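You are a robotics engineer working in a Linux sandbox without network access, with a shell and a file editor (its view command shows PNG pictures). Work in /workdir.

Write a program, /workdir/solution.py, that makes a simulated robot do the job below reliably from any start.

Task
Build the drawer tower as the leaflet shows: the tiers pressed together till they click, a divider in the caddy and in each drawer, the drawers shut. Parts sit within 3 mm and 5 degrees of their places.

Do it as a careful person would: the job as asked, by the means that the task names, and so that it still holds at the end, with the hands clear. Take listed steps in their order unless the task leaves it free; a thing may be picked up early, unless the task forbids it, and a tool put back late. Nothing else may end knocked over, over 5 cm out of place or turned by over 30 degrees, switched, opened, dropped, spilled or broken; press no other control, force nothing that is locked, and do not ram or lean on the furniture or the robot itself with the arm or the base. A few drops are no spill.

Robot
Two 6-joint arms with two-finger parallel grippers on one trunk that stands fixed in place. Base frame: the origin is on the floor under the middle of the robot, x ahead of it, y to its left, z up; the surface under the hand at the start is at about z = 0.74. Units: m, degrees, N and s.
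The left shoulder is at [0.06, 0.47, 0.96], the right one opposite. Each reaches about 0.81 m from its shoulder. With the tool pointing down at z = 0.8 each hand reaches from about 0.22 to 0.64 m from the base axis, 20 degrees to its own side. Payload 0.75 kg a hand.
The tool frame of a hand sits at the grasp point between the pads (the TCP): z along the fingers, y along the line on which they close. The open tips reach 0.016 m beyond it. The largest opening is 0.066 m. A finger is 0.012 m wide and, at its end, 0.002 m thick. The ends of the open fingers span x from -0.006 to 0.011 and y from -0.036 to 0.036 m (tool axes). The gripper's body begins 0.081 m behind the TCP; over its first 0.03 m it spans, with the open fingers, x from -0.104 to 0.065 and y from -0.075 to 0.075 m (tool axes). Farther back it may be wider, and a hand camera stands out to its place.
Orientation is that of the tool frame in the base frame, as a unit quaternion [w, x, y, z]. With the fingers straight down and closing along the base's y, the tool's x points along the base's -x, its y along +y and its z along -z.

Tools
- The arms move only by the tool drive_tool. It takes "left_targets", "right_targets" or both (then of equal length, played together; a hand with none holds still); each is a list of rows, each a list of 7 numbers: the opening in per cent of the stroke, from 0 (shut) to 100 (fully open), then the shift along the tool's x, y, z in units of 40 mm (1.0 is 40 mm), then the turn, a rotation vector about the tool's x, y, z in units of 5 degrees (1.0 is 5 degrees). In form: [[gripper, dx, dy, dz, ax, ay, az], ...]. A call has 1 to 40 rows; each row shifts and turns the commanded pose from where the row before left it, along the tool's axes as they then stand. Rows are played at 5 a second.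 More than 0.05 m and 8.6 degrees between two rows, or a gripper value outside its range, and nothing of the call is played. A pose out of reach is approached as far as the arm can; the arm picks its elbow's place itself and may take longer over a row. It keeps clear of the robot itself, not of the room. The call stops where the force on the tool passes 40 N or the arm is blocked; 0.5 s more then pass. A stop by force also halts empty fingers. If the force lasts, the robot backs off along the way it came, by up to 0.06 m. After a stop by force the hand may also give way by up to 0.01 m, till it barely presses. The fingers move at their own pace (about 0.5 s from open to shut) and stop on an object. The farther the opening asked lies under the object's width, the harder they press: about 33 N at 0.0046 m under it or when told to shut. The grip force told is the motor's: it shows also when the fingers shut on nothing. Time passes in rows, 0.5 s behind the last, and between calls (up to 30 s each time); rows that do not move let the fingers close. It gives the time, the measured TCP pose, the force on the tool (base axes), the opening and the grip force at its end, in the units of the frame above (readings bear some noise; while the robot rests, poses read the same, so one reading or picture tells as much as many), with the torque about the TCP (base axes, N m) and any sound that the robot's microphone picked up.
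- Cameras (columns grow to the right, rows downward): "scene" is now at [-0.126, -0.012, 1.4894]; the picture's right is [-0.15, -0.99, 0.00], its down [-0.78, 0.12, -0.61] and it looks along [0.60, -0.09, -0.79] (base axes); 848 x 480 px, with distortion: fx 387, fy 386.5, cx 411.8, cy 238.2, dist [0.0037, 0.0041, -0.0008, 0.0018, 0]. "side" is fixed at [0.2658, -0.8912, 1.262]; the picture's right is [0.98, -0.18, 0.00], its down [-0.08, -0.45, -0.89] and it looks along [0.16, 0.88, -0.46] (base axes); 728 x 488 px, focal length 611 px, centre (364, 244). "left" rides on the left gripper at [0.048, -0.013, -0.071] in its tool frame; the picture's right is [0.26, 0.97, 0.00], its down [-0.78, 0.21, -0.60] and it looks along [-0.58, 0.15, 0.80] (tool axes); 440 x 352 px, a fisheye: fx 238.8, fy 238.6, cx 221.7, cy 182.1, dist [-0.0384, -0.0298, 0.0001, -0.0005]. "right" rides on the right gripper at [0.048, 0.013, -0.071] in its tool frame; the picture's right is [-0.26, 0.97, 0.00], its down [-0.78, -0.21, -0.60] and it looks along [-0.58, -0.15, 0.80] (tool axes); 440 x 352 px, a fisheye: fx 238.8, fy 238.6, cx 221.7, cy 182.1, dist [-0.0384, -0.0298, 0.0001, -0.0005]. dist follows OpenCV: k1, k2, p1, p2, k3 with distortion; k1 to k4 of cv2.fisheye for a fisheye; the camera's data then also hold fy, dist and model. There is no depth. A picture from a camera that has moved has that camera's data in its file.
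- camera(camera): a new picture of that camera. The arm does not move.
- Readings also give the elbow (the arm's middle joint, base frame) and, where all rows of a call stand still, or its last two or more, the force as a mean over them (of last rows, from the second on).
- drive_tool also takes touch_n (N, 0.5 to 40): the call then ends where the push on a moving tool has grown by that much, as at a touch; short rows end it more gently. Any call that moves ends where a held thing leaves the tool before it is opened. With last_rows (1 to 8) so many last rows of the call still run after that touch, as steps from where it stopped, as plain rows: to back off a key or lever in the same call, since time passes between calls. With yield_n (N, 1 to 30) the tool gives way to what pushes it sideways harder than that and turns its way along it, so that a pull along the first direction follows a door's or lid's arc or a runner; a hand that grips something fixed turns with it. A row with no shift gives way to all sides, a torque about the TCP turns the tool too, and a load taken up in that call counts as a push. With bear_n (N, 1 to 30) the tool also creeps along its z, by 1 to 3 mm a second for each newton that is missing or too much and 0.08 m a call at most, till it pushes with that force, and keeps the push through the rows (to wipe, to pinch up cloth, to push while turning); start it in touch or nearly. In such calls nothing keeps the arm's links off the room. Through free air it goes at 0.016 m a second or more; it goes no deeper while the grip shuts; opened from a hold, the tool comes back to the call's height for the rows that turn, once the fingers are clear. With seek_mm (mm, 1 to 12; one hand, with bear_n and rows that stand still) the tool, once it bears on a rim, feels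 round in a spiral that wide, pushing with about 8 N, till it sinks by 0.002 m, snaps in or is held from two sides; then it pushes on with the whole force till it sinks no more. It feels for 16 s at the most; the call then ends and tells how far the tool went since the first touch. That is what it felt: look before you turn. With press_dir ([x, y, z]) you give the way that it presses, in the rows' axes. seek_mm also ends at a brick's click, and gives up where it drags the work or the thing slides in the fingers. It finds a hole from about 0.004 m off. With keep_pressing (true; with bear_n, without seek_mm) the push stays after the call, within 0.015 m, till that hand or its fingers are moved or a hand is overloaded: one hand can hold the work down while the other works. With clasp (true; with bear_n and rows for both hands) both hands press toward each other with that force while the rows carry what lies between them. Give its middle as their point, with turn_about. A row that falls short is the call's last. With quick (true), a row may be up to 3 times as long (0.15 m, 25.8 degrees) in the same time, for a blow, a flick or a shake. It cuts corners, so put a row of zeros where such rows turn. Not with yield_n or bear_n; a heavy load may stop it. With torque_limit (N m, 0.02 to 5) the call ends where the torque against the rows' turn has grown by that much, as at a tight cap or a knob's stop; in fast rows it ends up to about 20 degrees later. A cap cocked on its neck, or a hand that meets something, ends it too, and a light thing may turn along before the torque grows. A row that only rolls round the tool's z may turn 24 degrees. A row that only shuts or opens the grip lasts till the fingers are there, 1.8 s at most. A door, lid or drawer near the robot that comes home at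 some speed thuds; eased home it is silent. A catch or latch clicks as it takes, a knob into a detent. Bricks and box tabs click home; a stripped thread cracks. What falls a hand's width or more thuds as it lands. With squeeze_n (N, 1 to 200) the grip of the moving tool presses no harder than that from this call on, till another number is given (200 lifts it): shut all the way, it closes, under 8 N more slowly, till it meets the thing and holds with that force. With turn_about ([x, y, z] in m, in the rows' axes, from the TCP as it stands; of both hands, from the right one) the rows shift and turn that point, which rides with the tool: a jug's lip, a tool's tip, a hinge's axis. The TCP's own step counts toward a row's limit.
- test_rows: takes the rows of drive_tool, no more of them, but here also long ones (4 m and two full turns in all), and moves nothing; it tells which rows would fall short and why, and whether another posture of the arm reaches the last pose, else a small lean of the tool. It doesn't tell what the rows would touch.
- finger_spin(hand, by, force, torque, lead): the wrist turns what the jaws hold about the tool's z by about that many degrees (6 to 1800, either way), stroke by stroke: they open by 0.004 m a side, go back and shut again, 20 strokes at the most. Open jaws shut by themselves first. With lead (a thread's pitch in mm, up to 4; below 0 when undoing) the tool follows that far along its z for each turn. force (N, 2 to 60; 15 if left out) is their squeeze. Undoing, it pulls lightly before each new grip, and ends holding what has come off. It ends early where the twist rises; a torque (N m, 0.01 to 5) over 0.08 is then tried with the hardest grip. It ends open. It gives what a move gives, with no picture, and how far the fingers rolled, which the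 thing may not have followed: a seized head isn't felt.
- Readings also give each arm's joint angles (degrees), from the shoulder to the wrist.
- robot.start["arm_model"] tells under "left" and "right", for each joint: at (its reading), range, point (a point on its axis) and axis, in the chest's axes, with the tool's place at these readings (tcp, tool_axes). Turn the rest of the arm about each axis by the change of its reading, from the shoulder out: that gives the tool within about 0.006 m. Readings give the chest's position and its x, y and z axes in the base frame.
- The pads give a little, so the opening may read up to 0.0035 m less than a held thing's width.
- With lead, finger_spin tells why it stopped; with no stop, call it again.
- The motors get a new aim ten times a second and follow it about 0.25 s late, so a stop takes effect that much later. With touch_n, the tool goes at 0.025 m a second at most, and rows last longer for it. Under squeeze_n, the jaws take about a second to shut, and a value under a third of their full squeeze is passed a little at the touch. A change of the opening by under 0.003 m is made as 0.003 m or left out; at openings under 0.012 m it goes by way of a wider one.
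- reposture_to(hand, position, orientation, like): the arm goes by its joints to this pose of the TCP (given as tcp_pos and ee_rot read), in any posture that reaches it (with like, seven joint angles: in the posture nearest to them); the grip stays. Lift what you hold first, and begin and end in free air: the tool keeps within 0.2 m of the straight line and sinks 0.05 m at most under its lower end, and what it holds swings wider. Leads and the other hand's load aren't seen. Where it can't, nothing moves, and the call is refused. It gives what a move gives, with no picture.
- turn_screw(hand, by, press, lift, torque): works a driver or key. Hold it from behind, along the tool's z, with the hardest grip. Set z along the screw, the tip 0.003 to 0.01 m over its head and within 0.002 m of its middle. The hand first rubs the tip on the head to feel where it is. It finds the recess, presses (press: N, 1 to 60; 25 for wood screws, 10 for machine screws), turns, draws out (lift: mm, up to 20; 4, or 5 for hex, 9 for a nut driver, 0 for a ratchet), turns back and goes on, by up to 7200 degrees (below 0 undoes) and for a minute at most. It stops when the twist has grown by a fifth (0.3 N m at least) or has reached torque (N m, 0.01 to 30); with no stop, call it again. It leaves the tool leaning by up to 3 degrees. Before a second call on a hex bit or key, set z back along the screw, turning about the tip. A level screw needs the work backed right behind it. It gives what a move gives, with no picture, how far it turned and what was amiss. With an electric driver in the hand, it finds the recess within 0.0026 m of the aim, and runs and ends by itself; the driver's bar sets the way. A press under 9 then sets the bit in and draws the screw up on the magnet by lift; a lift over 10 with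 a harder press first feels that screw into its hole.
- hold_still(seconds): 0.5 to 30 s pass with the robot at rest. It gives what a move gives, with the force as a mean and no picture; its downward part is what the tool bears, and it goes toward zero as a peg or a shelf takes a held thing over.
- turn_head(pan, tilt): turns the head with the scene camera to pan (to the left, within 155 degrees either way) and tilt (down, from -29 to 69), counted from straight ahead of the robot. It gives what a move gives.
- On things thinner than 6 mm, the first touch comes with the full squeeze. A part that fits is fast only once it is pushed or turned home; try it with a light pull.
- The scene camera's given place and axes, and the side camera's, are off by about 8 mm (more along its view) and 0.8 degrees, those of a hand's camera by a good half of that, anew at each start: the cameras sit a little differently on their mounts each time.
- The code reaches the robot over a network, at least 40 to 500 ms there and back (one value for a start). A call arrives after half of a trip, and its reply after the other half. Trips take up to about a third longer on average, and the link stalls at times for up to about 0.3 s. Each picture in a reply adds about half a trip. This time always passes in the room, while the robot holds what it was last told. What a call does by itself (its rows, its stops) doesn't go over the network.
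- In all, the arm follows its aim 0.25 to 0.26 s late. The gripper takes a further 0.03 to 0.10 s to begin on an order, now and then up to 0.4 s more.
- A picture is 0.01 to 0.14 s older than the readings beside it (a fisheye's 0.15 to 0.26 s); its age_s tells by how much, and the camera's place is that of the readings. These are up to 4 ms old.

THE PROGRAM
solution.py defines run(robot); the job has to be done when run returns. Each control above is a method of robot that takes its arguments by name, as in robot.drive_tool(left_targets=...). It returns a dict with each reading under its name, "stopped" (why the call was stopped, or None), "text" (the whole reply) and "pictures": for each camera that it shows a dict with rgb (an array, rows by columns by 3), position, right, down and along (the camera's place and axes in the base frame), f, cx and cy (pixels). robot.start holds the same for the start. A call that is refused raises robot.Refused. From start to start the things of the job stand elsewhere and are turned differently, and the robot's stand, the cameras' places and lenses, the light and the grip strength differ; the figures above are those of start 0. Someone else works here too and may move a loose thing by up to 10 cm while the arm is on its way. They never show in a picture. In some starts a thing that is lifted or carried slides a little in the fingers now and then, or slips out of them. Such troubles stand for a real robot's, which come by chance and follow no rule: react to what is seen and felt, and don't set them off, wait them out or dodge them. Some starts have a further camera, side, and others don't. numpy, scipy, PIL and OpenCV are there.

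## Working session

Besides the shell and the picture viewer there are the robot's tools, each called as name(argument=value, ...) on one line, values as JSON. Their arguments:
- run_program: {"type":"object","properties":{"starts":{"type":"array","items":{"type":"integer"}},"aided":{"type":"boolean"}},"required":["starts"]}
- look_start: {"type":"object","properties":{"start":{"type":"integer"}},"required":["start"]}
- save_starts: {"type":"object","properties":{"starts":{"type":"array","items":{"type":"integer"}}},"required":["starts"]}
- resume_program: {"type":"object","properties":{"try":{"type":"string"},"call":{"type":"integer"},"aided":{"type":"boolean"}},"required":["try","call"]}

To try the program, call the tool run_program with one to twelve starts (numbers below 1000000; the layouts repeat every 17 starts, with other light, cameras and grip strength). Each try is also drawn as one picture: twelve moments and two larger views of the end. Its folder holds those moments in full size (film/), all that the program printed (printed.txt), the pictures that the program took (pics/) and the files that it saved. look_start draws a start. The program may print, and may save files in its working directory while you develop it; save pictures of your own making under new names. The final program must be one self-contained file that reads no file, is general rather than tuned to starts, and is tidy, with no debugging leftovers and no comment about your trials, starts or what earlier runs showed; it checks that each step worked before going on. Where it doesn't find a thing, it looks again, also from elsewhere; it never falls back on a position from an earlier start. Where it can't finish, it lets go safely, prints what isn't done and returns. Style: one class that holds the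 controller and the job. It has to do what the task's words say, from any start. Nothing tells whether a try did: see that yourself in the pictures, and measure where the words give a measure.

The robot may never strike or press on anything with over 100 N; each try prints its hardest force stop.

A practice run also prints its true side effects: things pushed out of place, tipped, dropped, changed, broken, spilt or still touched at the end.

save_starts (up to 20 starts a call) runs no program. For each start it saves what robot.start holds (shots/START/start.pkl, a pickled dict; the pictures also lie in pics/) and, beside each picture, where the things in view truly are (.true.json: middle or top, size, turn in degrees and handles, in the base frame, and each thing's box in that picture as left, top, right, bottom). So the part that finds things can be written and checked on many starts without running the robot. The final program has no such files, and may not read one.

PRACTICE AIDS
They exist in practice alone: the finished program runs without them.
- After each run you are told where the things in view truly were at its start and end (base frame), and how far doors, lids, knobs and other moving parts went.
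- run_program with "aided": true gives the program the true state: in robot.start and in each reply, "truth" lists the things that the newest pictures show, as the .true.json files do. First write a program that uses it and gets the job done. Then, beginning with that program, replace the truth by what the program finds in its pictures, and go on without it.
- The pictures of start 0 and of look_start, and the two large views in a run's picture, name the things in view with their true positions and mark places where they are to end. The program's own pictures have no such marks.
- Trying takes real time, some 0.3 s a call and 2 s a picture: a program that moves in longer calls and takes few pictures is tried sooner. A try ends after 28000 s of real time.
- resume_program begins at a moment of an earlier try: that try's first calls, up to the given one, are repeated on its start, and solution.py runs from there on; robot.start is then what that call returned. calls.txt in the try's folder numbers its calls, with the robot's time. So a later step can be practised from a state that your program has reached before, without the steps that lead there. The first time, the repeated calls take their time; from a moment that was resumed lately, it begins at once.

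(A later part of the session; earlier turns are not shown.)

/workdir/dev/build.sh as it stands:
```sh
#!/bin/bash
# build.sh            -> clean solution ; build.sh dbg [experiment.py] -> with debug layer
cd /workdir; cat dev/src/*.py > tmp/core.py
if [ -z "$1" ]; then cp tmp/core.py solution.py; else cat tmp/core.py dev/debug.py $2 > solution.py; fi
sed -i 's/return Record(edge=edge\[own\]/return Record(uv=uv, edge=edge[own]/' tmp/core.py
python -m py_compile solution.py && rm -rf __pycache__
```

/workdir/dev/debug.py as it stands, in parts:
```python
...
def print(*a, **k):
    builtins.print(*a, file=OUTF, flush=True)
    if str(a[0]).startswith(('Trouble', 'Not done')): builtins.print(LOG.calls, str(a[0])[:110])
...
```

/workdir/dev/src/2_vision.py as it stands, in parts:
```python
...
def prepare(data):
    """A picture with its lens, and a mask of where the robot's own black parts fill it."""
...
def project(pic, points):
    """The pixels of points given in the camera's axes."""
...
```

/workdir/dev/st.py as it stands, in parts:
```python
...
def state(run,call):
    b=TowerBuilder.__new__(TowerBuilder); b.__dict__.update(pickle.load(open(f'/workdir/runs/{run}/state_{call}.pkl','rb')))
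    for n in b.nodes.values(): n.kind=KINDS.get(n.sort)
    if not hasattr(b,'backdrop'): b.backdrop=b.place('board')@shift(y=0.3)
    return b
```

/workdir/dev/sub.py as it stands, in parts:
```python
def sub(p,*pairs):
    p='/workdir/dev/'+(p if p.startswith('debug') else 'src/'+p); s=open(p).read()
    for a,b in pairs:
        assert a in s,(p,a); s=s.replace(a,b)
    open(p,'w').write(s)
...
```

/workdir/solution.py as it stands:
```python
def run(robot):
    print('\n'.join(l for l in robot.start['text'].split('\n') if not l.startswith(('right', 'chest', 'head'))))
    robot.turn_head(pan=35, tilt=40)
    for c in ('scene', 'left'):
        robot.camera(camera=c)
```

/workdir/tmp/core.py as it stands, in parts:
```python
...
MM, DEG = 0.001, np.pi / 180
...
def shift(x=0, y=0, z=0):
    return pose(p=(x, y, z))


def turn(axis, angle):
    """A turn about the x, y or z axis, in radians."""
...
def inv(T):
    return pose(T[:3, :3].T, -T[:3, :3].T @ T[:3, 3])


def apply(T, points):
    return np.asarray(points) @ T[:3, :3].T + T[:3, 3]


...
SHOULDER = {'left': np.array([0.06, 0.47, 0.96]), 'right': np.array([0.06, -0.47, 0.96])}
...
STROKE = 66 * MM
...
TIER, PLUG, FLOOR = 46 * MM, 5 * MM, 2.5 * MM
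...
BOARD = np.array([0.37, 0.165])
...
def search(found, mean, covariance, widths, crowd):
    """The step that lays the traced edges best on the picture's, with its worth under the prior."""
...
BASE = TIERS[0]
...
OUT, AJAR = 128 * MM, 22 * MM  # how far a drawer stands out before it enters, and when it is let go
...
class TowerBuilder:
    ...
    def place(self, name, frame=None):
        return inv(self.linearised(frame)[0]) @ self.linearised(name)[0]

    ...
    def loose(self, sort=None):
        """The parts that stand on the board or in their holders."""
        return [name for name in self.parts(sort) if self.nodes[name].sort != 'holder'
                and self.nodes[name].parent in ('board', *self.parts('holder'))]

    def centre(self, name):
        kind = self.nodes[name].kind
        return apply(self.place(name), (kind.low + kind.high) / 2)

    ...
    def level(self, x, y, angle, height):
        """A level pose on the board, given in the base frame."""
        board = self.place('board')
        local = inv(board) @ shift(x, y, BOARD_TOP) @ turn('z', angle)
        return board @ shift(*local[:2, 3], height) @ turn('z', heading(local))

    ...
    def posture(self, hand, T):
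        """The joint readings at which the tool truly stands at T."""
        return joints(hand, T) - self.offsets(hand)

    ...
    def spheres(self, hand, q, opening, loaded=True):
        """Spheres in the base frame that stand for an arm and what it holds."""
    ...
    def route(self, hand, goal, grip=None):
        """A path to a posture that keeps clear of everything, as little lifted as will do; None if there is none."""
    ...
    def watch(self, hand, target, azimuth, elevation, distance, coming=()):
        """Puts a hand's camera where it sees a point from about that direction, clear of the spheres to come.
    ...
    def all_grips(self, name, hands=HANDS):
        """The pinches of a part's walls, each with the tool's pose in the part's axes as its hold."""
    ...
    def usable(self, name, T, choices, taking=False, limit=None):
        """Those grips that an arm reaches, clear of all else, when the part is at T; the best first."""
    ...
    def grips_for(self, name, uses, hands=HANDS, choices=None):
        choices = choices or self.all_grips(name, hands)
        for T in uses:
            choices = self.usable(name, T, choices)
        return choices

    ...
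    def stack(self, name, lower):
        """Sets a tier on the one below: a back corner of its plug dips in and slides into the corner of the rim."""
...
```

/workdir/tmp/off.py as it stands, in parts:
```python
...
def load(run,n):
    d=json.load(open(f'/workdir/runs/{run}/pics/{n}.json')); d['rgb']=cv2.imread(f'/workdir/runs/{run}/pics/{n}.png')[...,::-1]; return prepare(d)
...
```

resume_program(try="059_start228", call=452)

```text
start 228: the program ran to its end; ended at 933 s after 3 calls; force stops 1, the hardest at 40 N; side effects: tower drawer2 is still touched; picture: runs/060_start228/film.png
truly, at the start (base frame, m): small cream drawer middle [0.344, 0.114, 0.773], turned -52.0 degrees; low purple divider middle [0.487, 0.178, 0.767], turned -89.0 degrees; small cream drawer middle [0.316, 0.382, 0.773], turned 15.0 degrees; low purple divider middle [0.535, 0.179, 0.767], turned -89.0 degrees; small cream drawer middle [0.518, 0.413, 0.77], turned -84.0 degrees; low purple divider middle [0.583, 0.18, 0.767], turned -89.0 degrees; tall yellow divider middle [0.542, -0.131, 0.776], turned -89.0 degrees; pink casing middle [0.399, -0.286, 0.778], turned -152.0 degrees; teal casing middle [0.415, -0.125, 0.778], turned 152.0 degrees; white brush caddy middle [0.591, -0.342, 0.786], turned 63.0 degrees; grey work board middle [0.45, 0.022, 0.752], turned -89.0 degrees; white casing middle [0.495, 0.023, 0.778], turned -89.0 degrees
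truly, at the end (base frame, m): small cream drawer middle [0.366, -0.026, 0.781], turned -170.0 degrees; low purple divider middle [0.368, -0.04, 0.778], turned 10.0 degrees; small cream drawer middle [0.365, -0.028, 0.827], turned -170.0 degrees; low purple divider middle [0.368, -0.041, 0.825], turned 10.0 degrees; small cream drawer middle [0.536, 0.498, 0.813], turned -87.0 degrees; low purple divider middle [0.583, 0.18, 0.767], turned -89.0 degrees; tall yellow divider middle [0.543, -0.131, 0.776], turned -89.0 degrees; pink casing middle [0.368, -0.041, 0.825], turned -170.0 degrees; teal casing middle [0.368, -0.041, 0.871], turned -170.0 degrees; white brush caddy middle [0.591, -0.342, 0.786], turned 63.0 degrees; towel middle [0.787, 0.479, 0.766], its own corners [[0.794, 0.386, 0.743], [0.849, 0.475, 0.743], [0.838, 0.592, 0.743], [0.735, 0.4, 0.773]], 20% lying open
t: 929.9
left_tcp_pos: [0.4883, 0.517, 0.8275]
left_ee_rot: [0.054, 0.733, -0.678, 0.0]
left_force: [1.5, 0.7, -8.7]
left_wrist_torque: [0.0, -0.17, 0.07]
left_opening: 0.002
left_finger_force: 32.9
left_joint angles: [-8.1, 29.2, 0.0, 94.6, 4.6, 61.2, 84.0]
left_elbow: [0.2561, 0.498, 1.1931]
left joints allow a turn about the tool's z of: [250.0, -90.0]
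stops so far: 1, the hardest at 40 N
```

resume_program(try="059_start228", call=451)

```text
start 228: the program ran to its end; ended at 930 s after 3 calls; force stops 1, the hardest at 40 N; side effects: tower drawer2 is still touched; picture: runs/061_start228/film.png
truly, at the start (base frame, m): small cream drawer middle [0.344, 0.114, 0.773], turned -52.0 degrees; low purple divider middle [0.487, 0.178, 0.767], turned -89.0 degrees; small cream drawer middle [0.316, 0.382, 0.773], turned 15.0 degrees; low purple divider middle [0.535, 0.179, 0.767], turned -89.0 degrees; small cream drawer middle [0.518, 0.413, 0.77], turned -84.0 degrees; low purple divider middle [0.583, 0.18, 0.767], turned -89.0 degrees; tall yellow divider middle [0.542, -0.131, 0.776], turned -89.0 degrees; pink casing middle [0.399, -0.286, 0.778], turned -152.0 degrees; teal casing middle [0.415, -0.125, 0.778], turned 152.0 degrees; white brush caddy middle [0.591, -0.342, 0.786], turned 63.0 degrees; grey work board middle [0.45, 0.022, 0.752], turned -89.0 degrees; white casing middle [0.495, 0.023, 0.778], turned -89.0 degrees
truly, at the end (base frame, m): small cream drawer middle [0.366, -0.026, 0.781], turned -170.0 degrees; low purple divider middle [0.368, -0.04, 0.778], turned 10.0 degrees; small cream drawer middle [0.365, -0.028, 0.827], turned -170.0 degrees; low purple divider middle [0.368, -0.041, 0.825], turned 10.0 degrees; small cream drawer middle [0.538, 0.498, 0.765], turned -88.0 degrees; low purple divider middle [0.583, 0.18, 0.767], turned -89.0 degrees; tall yellow divider middle [0.543, -0.131, 0.776], turned -89.0 degrees; pink casing middle [0.368, -0.041, 0.825], turned -170.0 degrees; teal casing middle [0.368, -0.041, 0.871], turned -170.0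 degrees; white brush caddy middle [0.591, -0.342, 0.786], turned 63.0 degrees; towel middle [0.787, 0.479, 0.766], its own corners [[0.794, 0.386, 0.743], [0.849, 0.475, 0.743], [0.838, 0.592, 0.743], [0.735, 0.4, 0.773]], 20% lying open
t: 927.5
left_tcp_pos: [0.492, 0.5178, 0.781]
left_ee_rot: [0.044, 0.734, -0.678, 0.007]
left_force: [-3.4, -0.3, 1.5]
left_wrist_torque: [0.04, 0.29, -0.06]
left_opening: 0.002
left_finger_force: 32.9
left_joint angles: [-8.1, 34.2, 0.0, 96.2, 4.8, 53.1, 83.4]
left_elbow: [0.2761, 0.501, 1.1741]
left joints allow a turn about the tool's z of: [260.0, -90.0]
stops so far: 1, the hardest at 40 N
stopped in row 5 (left hand): the force on the tool passed its limit at 40 N (the readings are from after the stop); the commanded pose is now the measured one
```

```bash
cd /workdir && cp dev/solution_059.py solution.py && md5sum solution.py; ls runs/061_start228/pics | tail -6
```

```text
2fb0fbe5638992c615c1c7d4618f1a26  solution.py
504_scene.json
504_scene.png
505_left.json
505_left.png
```

View /workdir/runs/061_start228/film.png

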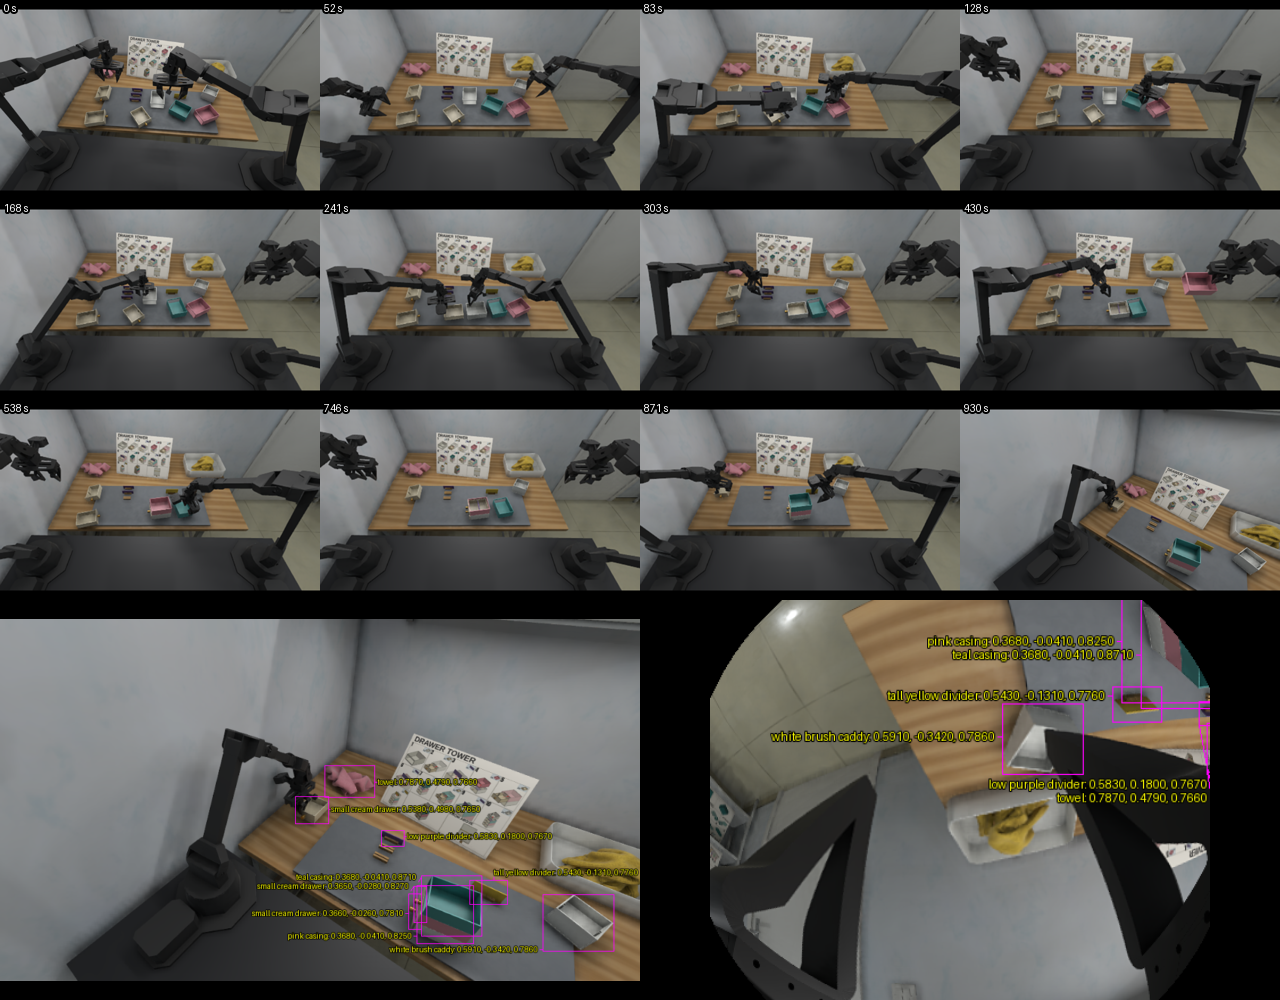

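```bash
cd /workdir && grep -n "^def \|^[A-Z_, ]* = " dev/src/2_vision.py | head -60; grep -n "BOARD" dev/src/1_geometry.py; sed -n '/^def hand_spheres/,/^def arm_spheres/p' dev/src/1_geometry.py; python - <<'E'
import cv2,numpy as np
d='/workdir/runs/059_start228/pics/'
ims=[cv2.resize(cv2.imread(d+f'{n}_left.png'),None,fx=2,fy=2,interpolation=cv2.INTER_CUBIC) for n in (474,476,478,483)]
cv2.imwrite('/workdir/tmp/w.png',np.vstack([np.hstack(ims[:2]),np.hstack(ims[2:])]))
E
```

```text
5:TAPS = np.arange(-10, 10.1, 0.5)
6:BLUR = 1.1
7:HUE = np.float32([[0.12, 0], [0.12, -4], [0.12, 4]])  # mostly blue against green, in which the dividers stand out
8:RANDOM = np.random.default_rng(0)
11:def prepare(data):
26:def project(pic, points):
44:def sample(image, uv):
48:def in_sight(pic, uv):
53:def visible_edges(pic, bodies, k):
73:def trace(pic, bodies, count, reach):
127:def match(found, steps, width):
134:def search(found, mean, covariance, widths, crowd):
167:def locate(pic, group, others, guesses, covariance):
205:    J = found.jacobian.T * weight
210:def locate_fingertips(pic, mount, opening):
231:CELL = 3 * MM
232:GROUND = np.stack(np.meshgrid(np.arange(0.12, 0.85, CELL), np.arange(-0.66, 0.66, CELL), indexing='ij'), -1)
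235:def outside(board, margin=0):
240:def colour_map(pic, camera, height, board):
251:def coloured(colours, ranges):
256:def blobs(mask, radius, count):
267:def find_board(pic, camera):
283:def strips(mask):
258:BOARD = np.array([0.37, 0.165])
259:BOARD_TOP, BOARD_THICKNESS = 0.753, 13 * MM
260:BOARD_DRAG = 0.276  # the mean distance from the board's middle at which the table's friction acts
def hand_spheres(opening):
    """Spheres (centre and radius) that stand for a hand, in its tool's axes."""
    finger = np.c_[FINGER + [0, opening / 2, 0], np.zeros(len(FINGER))]
    return np.vstack([finger, finger * [1, -1, 1, 1], PALM])


def arm_spheres(places):
```

View /workdir/tmp/w.png

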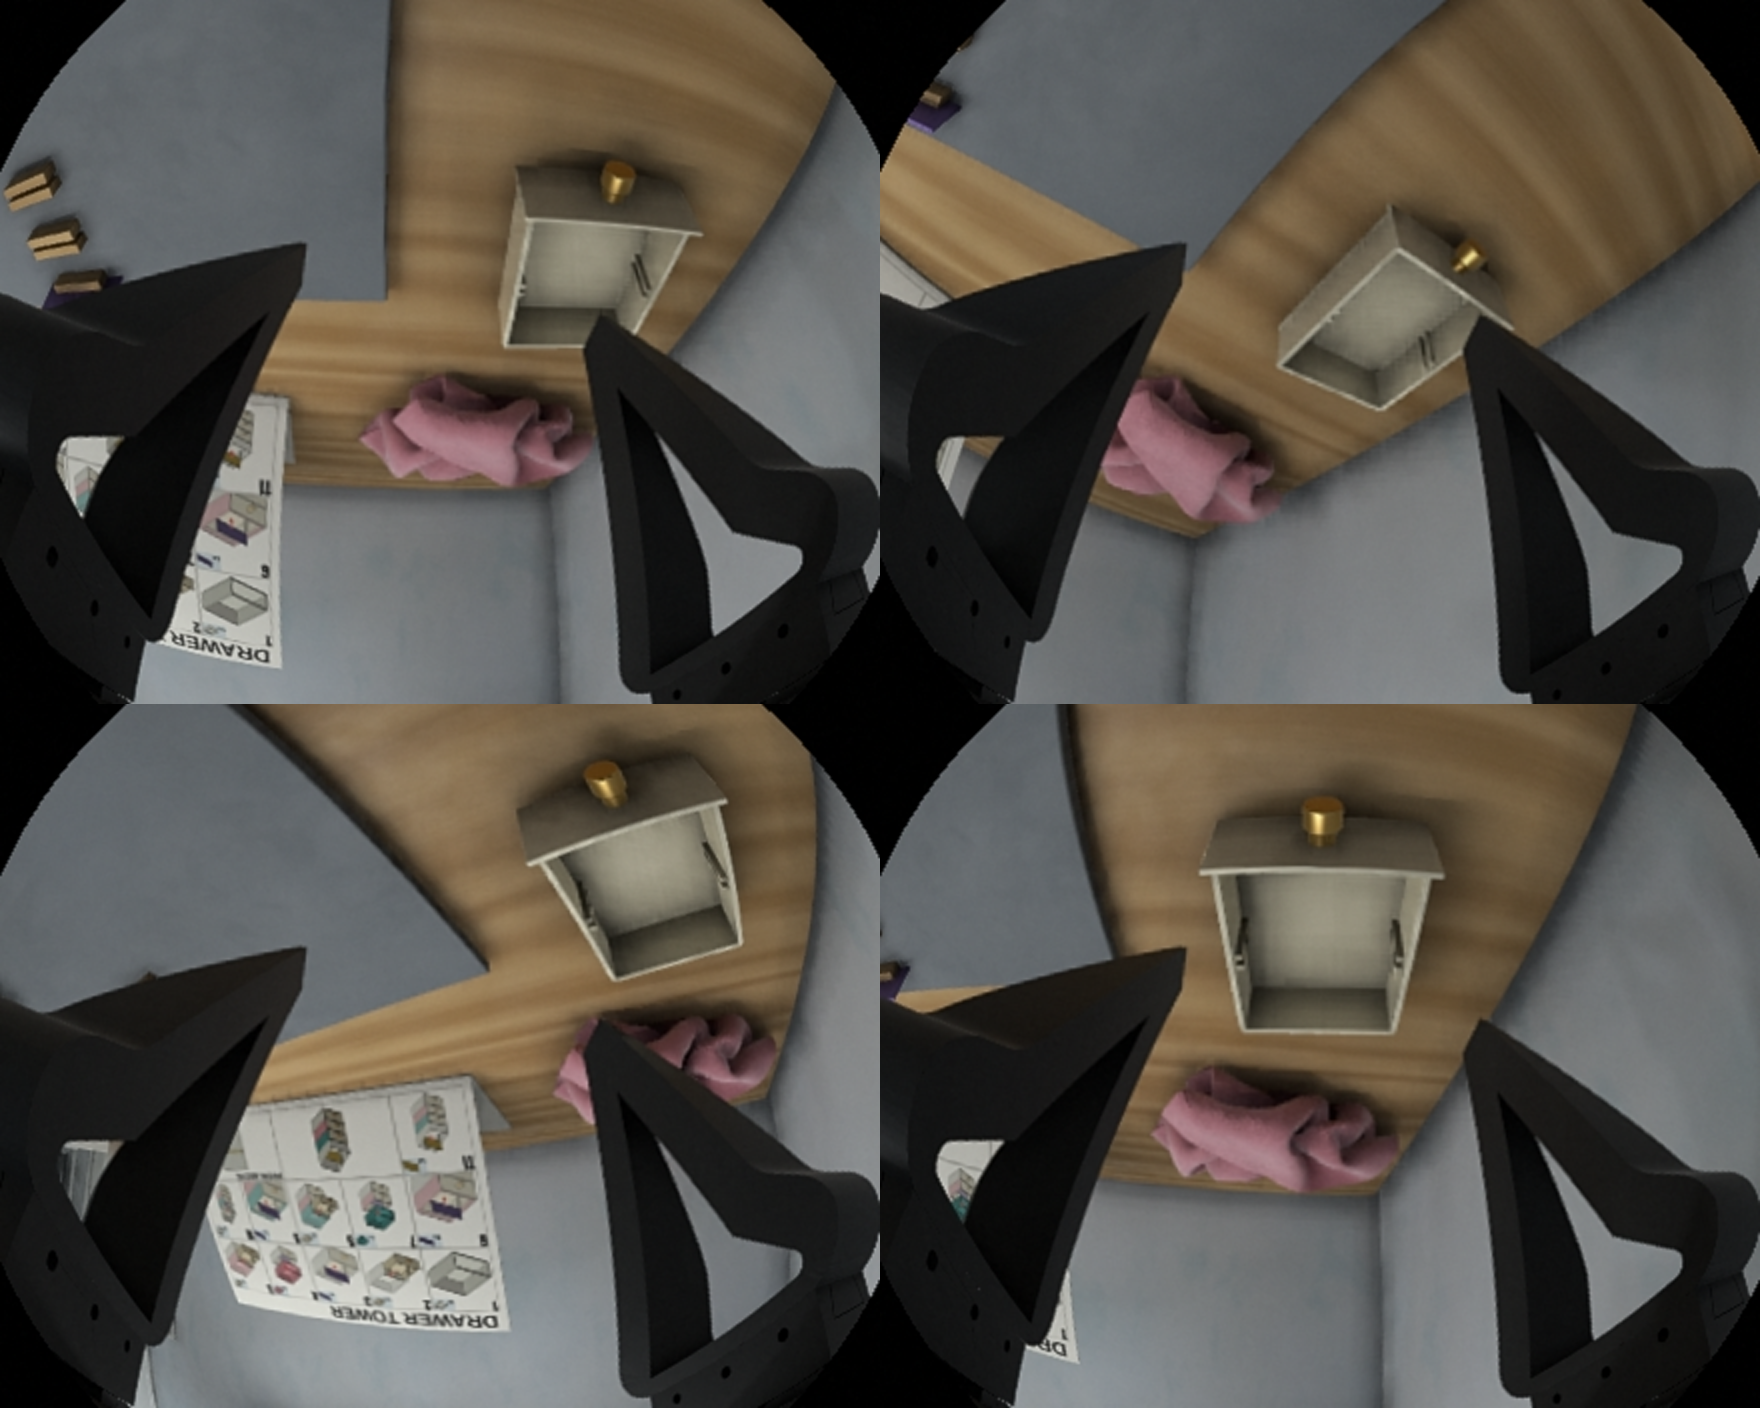

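```bash
cd /workdir; md5sum solution.py; sed -n 11,43p dev/src/2_vision.py; grep -n -A6 "^PALM" dev/src/1_geometry.py; sed -n '/^def arm_spheres/,/^# ----/p' dev/src/1_geometry.py; ls shots | head -40 | tr '\n' ' '; ls shots/7 shots/7/pics; head -c 500 shots/7/pics/*scene.true.json
```

```text
2fb0fbe5638992c615c1c7d4618f1a26  solution.py
def prepare(data):
    """A picture with its lens, and a mask of where the robot's own black parts fill it."""
    rgb = np.asarray(data['rgb'], np.float32)
    smooth = cv2.GaussianBlur(rgb, (0, 0), 1.0)
    bright = smooth.max(2)
    level = np.percentile(bright, 70)
    dark = (bright < 0.42 * level) & (bright - smooth.min(2) < 0.12 * level)
    blind = cv2.dilate(cv2.morphologyEx(dark.astype(np.uint8), cv2.MORPH_OPEN, np.ones((7, 7))), np.ones((7, 7)))
    blind[:4] = blind[-4:] = blind[:, :4] = blind[:, -4:] = 1
    axes = Rotation.from_matrix(np.array([data['right'], data['down'], data['along']]).T).as_matrix()
    return Record(rgb=rgb, smooth=smooth, level=level, blind=blind, read=pose(axes, data['position']),
                  focal=np.array([data['f'], data.get('fy', data['f'])]), centre=np.array([data['cx'], data['cy']]),
                  dist=np.asarray(data.get('dist', np.zeros(5)), float), fisheye=data.get('model') == 'fisheye')


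def project(pic, points):
    """The pixels of points given in the camera's axes."""
    x, y, z = np.moveaxis(points, -1, 0)
    k = pic.dist
    if pic.fisheye:
        r = np.hypot(x, y) + 1e-12
        t = np.minimum(np.arctan2(r, z), 1.3)
        scale = t * (1 + t**2 * (k[0] + t**2 * (k[1] + t**2 * (k[2] + t**2 * k[3])))) / r
        u, v = x * scale, y * scale
    else:
        x, y = x / np.maximum(z, 1e-3), y / np.maximum(z, 1e-3)
        r2 = np.minimum(x * x + y * y, 3)
        scale = 1 + r2 * (k[0] + r2 * (k[1] + r2 * k[4]))
        u = x * scale + 2 * k[2] * x * y + k[3] * (r2 + 2 * x * x)
        v = y * scale + k[2] * (r2 + 2 * y * y) + 2 * k[3] * x * y
    return np.stack([u, v], -1) * pic.focal + pic.centre


147:PALM = np.array([(x, y, z, 5) for x in (-25, 0, 25) for y in range(-72, 73, 24) for z in (-84, -110)]
148-                + [(x, y, -100, 20) for x in (-86, -60, -35) for y in (-15, 15)]
149-                + [(48, y, z, 18) for y in (-13, 13) for z in (-82, -100)]
150-                + [(x, 0, z, 40) for x in (-75, -35, 0) for z in (-130, -165)] + [(0, 0, -200, 45)]) * MM
151-
152-
153-def hand_spheres(opening):
def arm_spheres(places):
    shoulder, elbow, wrist = places[1:4]
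    return np.c_[np.vstack([np.linspace(shoulder, elbow, 6), np.linspace(elbow, wrist, 7)]), np.full(13, 0.05)]


# ---------------------------------------------------------------- the parts
0 1 10 11 12 13 14 15 16 2 3 4 5 6 7 8 9 shots/7:
pics
start.pkl

shots/7/pics:
000_left.json
000_left.png
000_left.true.json
000_right.json
000_right.png
000_right.true.json
000_scene.json
000_scene.png
000_scene.true.json
000_side.json
000_side.png
000_side.true.json
{"time_s": 0.0, "things": [{"name": "small cream drawer", "centre": [0.344, 0.114, 0.773], "size": [0.09, 0.13, 0.04], "yaw": -52.0, "tilt": 0, "foot_top_z": [0.753, 0.793], "box": [409, 271, 460, 325]}, {"name": "low purple divider", "centre": [0.487, 0.178, 0.767], "size": [0.077, 0.003, 0.029], "yaw": -89.0, "tilt": 0, "foot_top_z": [0.753, 0.782], "box": [410, 246, 438, 258]}, {"name": "small cream drawer", "centre": [0.316, 0.382, 0.773], "size": [0.09, 0.13, 0.04], "yaw": 15.0, "tilt": 0, 
```

```bash
cd /workdir && cat > tmp/wall.py <<'E'
import sys,json,glob,cv2,numpy as np
sys.path.insert(0,'tmp'); from core import *
tiles=[]
for s in range(216,233):
    d=glob.glob(f'runs/05[89]_start{s}')[0]
    f=sorted(glob.glob(d+'/pics/*_scene.png'))[1]
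    data=json.load(open(f[:-3]+'json')); data['rgb']=cv2.imread(f); pic=prepare(data)
    b=[t for g in glob.glob(f'shots/{s%17}/pics/*.true.json') for t in json.load(open(g))['things'] if 'board' in t['name']][0]
    B=shift(*b['centre'][:2],0.74)@turn('z',b['yaw']*DEG)
    u,v=np.meshgrid(np.arange(-0.8,0.8,0.003),np.arange(0.6,-0.3,-0.003))
    uv=project(pic,apply(inv(pic.read)@B,np.stack([u,v,0*u],-1))).astype(np.float32)
    im=cv2.remap(data['rgb'],uv[...,0],uv[...,1],cv2.INTER_LINEAR)
    for x in (-.6,.6): im[::4,int(round((x+.8)/.003))]=(0,0,255)
    cv2.putText(im,f"{s} {b['centre'][1]} {b['yaw']}",(3,14),0,.5,(0,255,255),1); tiles.append(im)
tiles.append(0*im)
cv2.imwrite('tmp/w.png',np.vstack([np.hstack(tiles[i:i+3]) for i in range(0,18,3)]))
E
python tmp/wall.py
```

```text
(no output)
```

View /workdir/tmp/w.png

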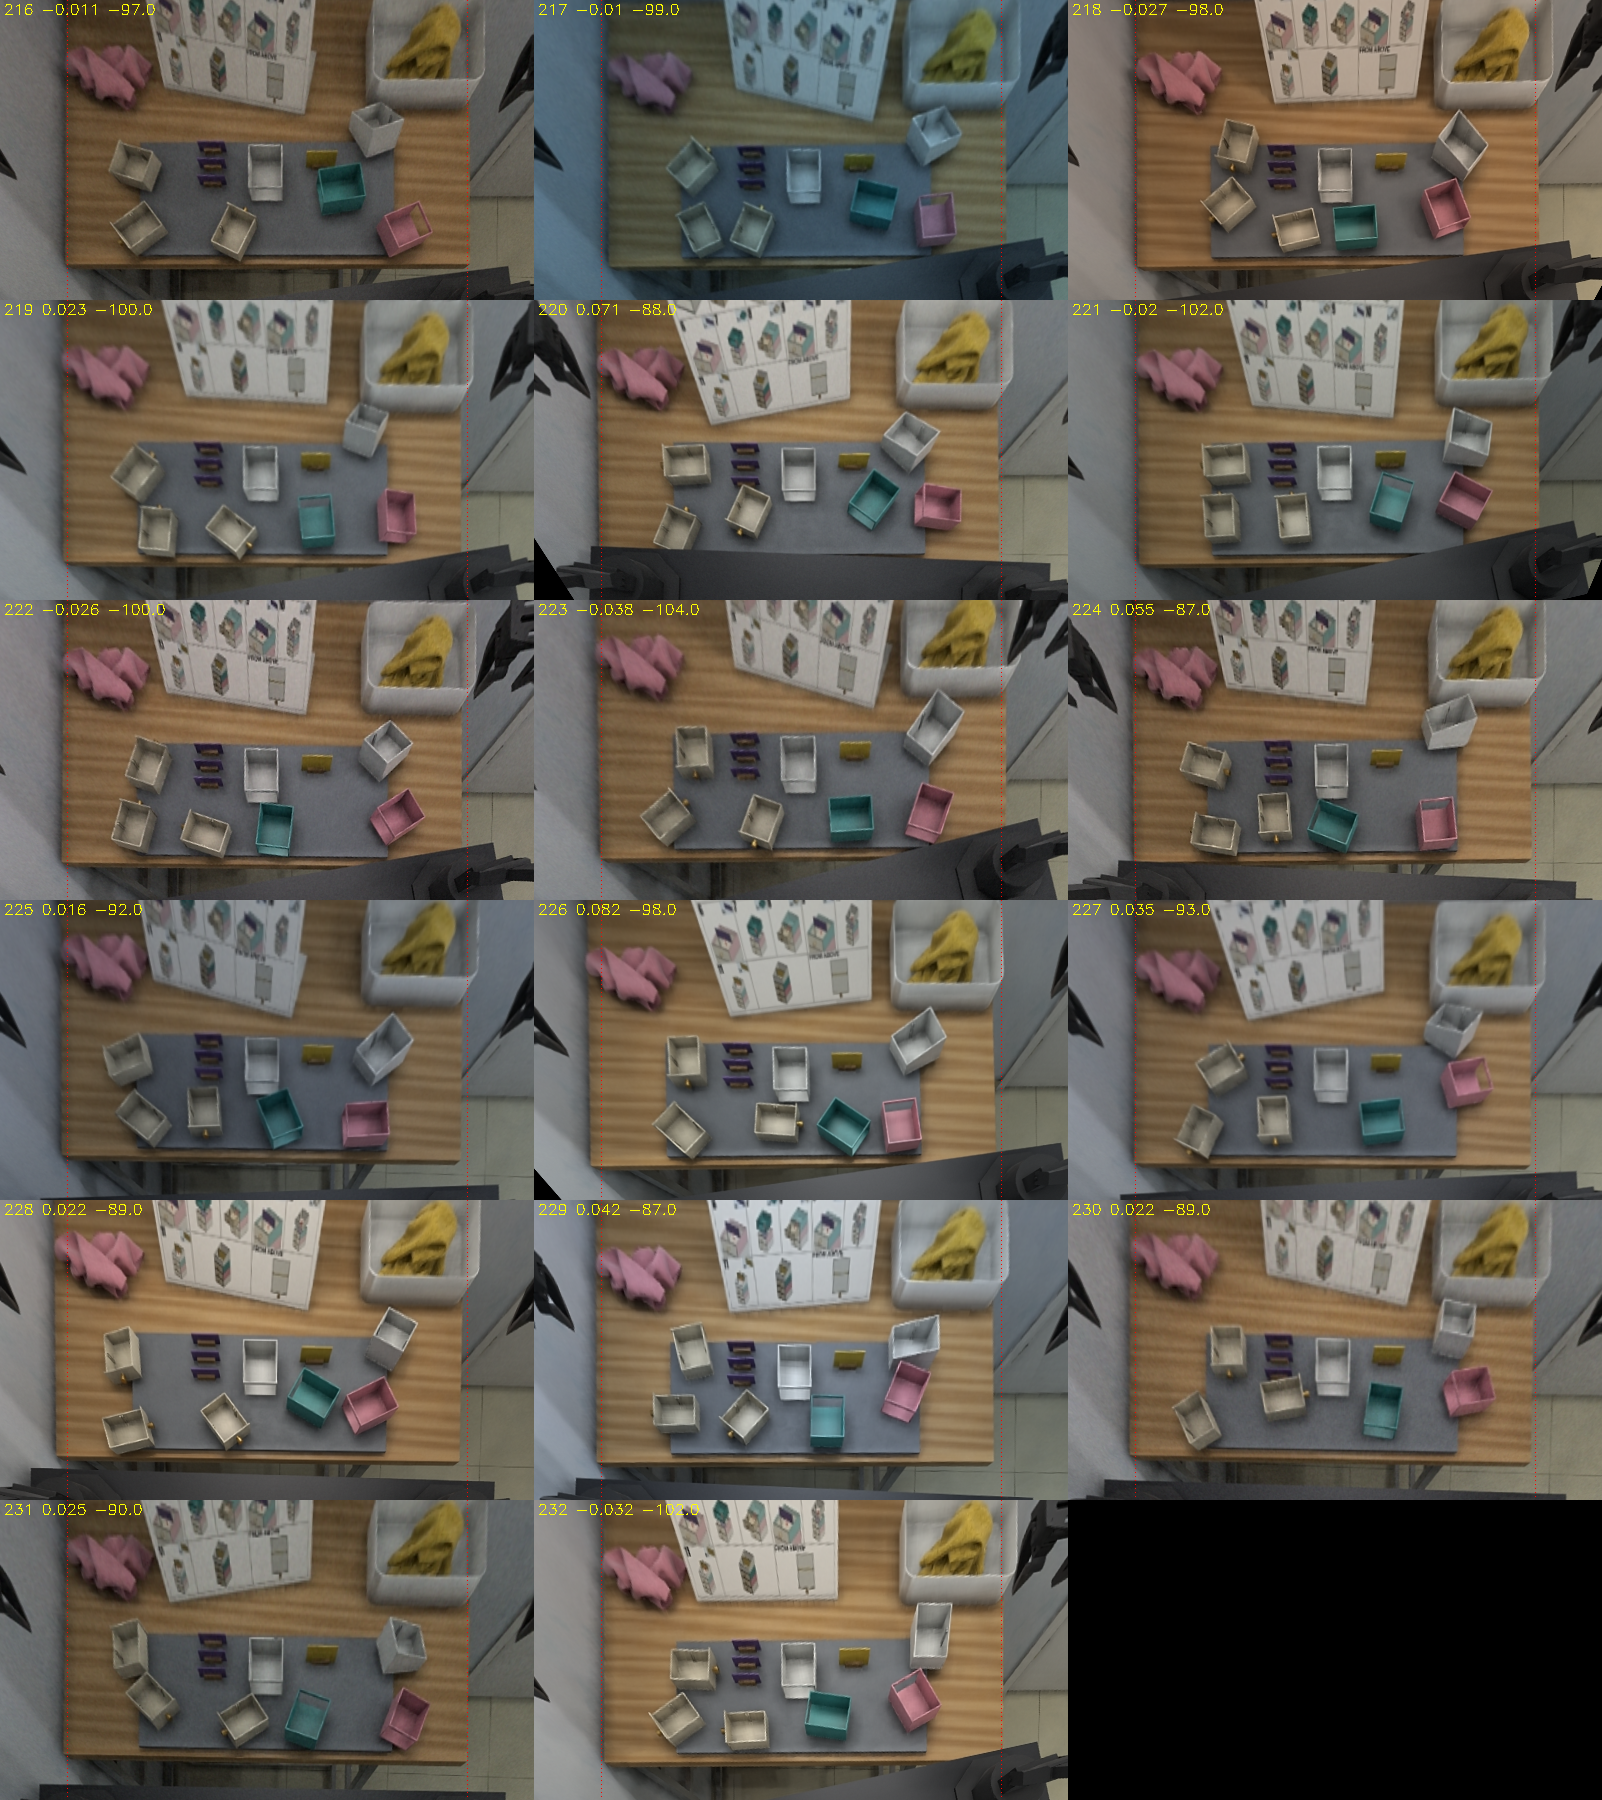

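```bash
cd /workdir && cat dev/st.py; grep -n "backdrop" dev/src/*.py; sed -n '/    def inspect/,/    def [a-z_]*(self/p' dev/src/3_belief.py | head -50; sed -n '/    def level/,/^$/p;/    def lying/,/^$/p' dev/src/3_belief.py; grep "^==" runs/058_start211/dbg.txt
```

```text
import sys,pickle,glob; sys.path.insert(0,'/workdir/tmp')
from core import *
np.set_printoptions(precision=1,suppress=True,linewidth=200)
def state(run,call):
    b=TowerBuilder.__new__(TowerBuilder); b.__dict__.update(pickle.load(open(f'/workdir/runs/{run}/state_{call}.pkl','rb')))
    for n in b.nodes.values(): n.kind=KINDS.get(n.sort)
    if not hasattr(b,'backdrop'): b.backdrop=b.place('board')@shift(y=0.3)
    return b
dev/src/3_belief.py:30:        self.site = self.backdrop = None
dev/src/4_motion.py:149:            blocks.append((inv(self.backdrop), [-0.4, 0, 0], [0.4, 1, 0.27]))
dev/src/6_job.py:14:                self.backdrop = self.place('board') @ shift(y=BOARD[1] + 0.11)  # the leaflet stands beyond it
    def inspect(self, name):
        """Looks closely at a loose thing with a hand's camera, and at its neighbours in the same picture."""
        node = self.nodes[name]
        hand = min(HANDS, key=lambda h: np.linalg.norm(self.centre(name) - SHOULDER[h]) + 0.25 * bool(self.held(h)))
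        for swing, elevation in ((0, 50), (35, 60), (-35, 45)):
            T, target = self.place(name), self.centre(name)
            x, y, _ = T[:3, 1] * np.sign(T[:3, 1] @ (target - SHOULDER[hand]))
            if not self.watch(hand, target, np.arctan2(y, x) + swing * DEG, elevation * DEG, 0.22):
                continue
            pic = self.snap(hand)
            seen = {part: apply(inv(self.place(pic.camera)), self.centre(part)) for part in self.loose()}
            for part in sorted(seen, key=lambda part: np.linalg.norm(seen[part]) + ('divider' in part)):
                distance = np.linalg.norm(seen[part])
                close = distance < 0.29 and seen[part][2] > 0.7 * distance
                if part == name or (close and self.in_view(pic, part) > 0.6):
                    self.orient(pic, part)
                    enough = FAIR_FIT if 'divider' in part else GOOD_FIT if self.held(part) else SURE_FIT
                    if self.see(pic, part) > enough:
                        self.nodes[part].sure = True
            if node.sure and (node.lead > CLEAR_LEAD or 'divider' in name):
                break
        return node.sure

    def detect(self, pic, sort, count):
    def lying(self, kind, xy):
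        """The likely height of a loose part at that place, and how unsure its height and tilt are."""
        inside = (BOARD - abs(apply(inv(self.place('board')), [*xy, BOARD_TOP])[:2])).min()
        if inside > 25 * MM:
            return -kind.low[2], 0.3, 0.2
        return -kind.low[2] - BOARD_THICKNESS * np.clip(0.3 - inside / 0.1, 0, 1), 5, 4

    def level(self, x, y, angle, height):
        """A level pose on the board, given in the base frame."""
        board = self.place('board')
        local = inv(board) @ shift(x, y, BOARD_TOP) @ turn('z', angle)
        return board @ shift(*local[:2, 3], height) @ turn('z', heading(local))

== find_parts []: call 0 t 0
== found_tower []: call 29 t 102.4
== add_drawer ['white casing']: call 78 t 192.6
== add_divider ['white casing']: call 125 t 287.7
== add_tier ['pink casing', 'white casing']: call 180 t 375.8
== add_drawer ['pink casing']: call 232 t 462.8
== add_divider ['pink casing']: call 302 t 585.7
== add_tier ['teal casing', 'pink casing']: call 360 t 684.2
== add_drawer ['teal casing']: call 406 t 765.7
== add_divider ['teal casing']: call 455 t 857.2
== return_board []: call 507 t 948.6
== add_tier ['caddy', 'teal casing']: call 509 t 955.7
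== add_divider ['caddy']: call 552 t 1029.2
== finish []: call 600 t 1103.3
== end: call 629 t 1177.0
```

```bash
cd /workdir && cat > tmp/e.py <<'E'
import sys; sys.path.insert(0,'dev')
from sub import sub
sub('1_geometry.py',("""BOARD_DRAG = 0.276""","""# The room taken by the leaflet behind the board and by the wall at the table's left end, in the board's first axes.
BACKDROP = (([-0.4, 0.275, 0], [0.4, 1, 0.27]), ([-1, -1, -1], [-0.585, 1, 1]))
BOARD_DRAG = 0.276"""))
sub('4_motion.py',("blocks.append((inv(self.backdrop), [-0.4, 0, 0], [0.4, 1, 0.27]))","blocks += [(inv(self.backdrop), low, high) for low, high in BACKDROP]"))
sub('6_job.py',("self.place('board') @ shift(y=BOARD[1] + 0.11)  # the leaflet stands beyond it","self.place('board')"))
E
python tmp/e.py && dev/build.sh && python dev/lint.py
cat > tmp/wall2.py <<'E'
import sys,re; sys.path.insert(0,'dev')
from st import *
import core, collections
rng=np.random.default_rng(1); full=core.BACKDROP; C=collections.defaultdict(list)
for s in range(204,221):
    d=glob.glob(f'runs/05[58]_start{s}')[0]
    c=[int(re.search(r'call (\d+)',l).group(1)) for l in open(d+'/dbg.txt') if l.startswith("== add_drawer ['teal")][0]
    b=state(d[5:],c); b.travel=lambda *a:None; name=b.loose('drawer')[0]; b.site=b.place(BASE)
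    uses=[b.place('teal casing')@T for T in (shift(0,-OUT,FLOOR+5*MM),shift(0,-AJAR,FLOOR+.5*MM))]
    for k in range(9):
        band=k%3; u=-rng.uniform(*[(0.34,0.42),(0.42,0.47),(0.47,0.51)][band]); v=rng.uniform(-0.13,0.13)
        x,y,_=apply(b.place('board'),[u,v,0]); T=b.level(x,y,rng.uniform(0,6.28),-0.01)
        b.nodes[name].T=inv(b.place('board'))@T
        if k==0: b.backdrop=b.backdrop@shift(y=-0.275)
        r=[]
        for core.BACKDROP in (full[:1],full):
            wanted=b.grips_for(name,uses,('left',))
            direct=b.usable(name,T,wanted,True,40); anyg=direct or b.usable(name,T,b.all_grips(name,('left',)),True,40)
            way=bool(anyg) and b.route('left',b.posture('left',T@anyg[0].hold@shift(z=-.07)),STROKE) is not None
            near=min(apply(inv(b.backdrop),S[:,:3])[:,0]-S[:,3]) if anyg and (S:=b.spheres('left',b.posture('left',T@anyg[0].hold@shift(z=-.07)),STROKE)) is not None else 0
            t=b.centre(name); x,y,_=T[:3,1]*np.sign(T[:3,1]@(t-SHOULDER['left']))
            r+=[bool(direct),bool(anyg),way,near<-0.6,b.watch('left',t,np.arctan2(y,x),50*DEG,.22)]
        C[band].append(r)
for k in C: print(k,len(C[k]),np.sum(C[k],0).reshape(2,5).tolist())
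E
time python tmp/wall2.py
```

```text
0 51 [[50, 51, 51, 0, 51], [50, 51, 51, 0, 51]]
1 51 [[51, 51, 51, 5, 51], [50, 51, 51, 0, 51]]
2 51 [[50, 51, 51, 20, 51], [33, 51, 51, 0, 51]]
real	2m52.072s
user	2m36.447s
sys	0m0.190s
```

```bash
cd /workdir && dev/build.sh && python dev/lint.py; diff dev/solution_059.py solution.py; cp solution.py dev/solution_062.py; cp -r dev/src dev/src_062; md5sum solution.py
```

```text
259a260,261
> # The room taken by the leaflet behind the board and by the wall at the table's left end, in the board's first axes.
> BACKDROP = (([-0.4, 0.275, 0], [0.4, 1, 0.27]), ([-1, -1, -1], [-0.585, 1, 1]))
1108c1110
<             blocks.append((inv(self.backdrop), [-0.4, 0, 0], [0.4, 1, 0.27]))
---
>             blocks += [(inv(self.backdrop), low, high) for low, high in BACKDROP]
1601c1603
<                 self.backdrop = self.place('board') @ shift(y=BOARD[1] + 0.11)  # the leaflet stands beyond it
---
>                 self.backdrop = self.place('board')
c5181694988def13ef445fa7599ad42e  solution.py
```

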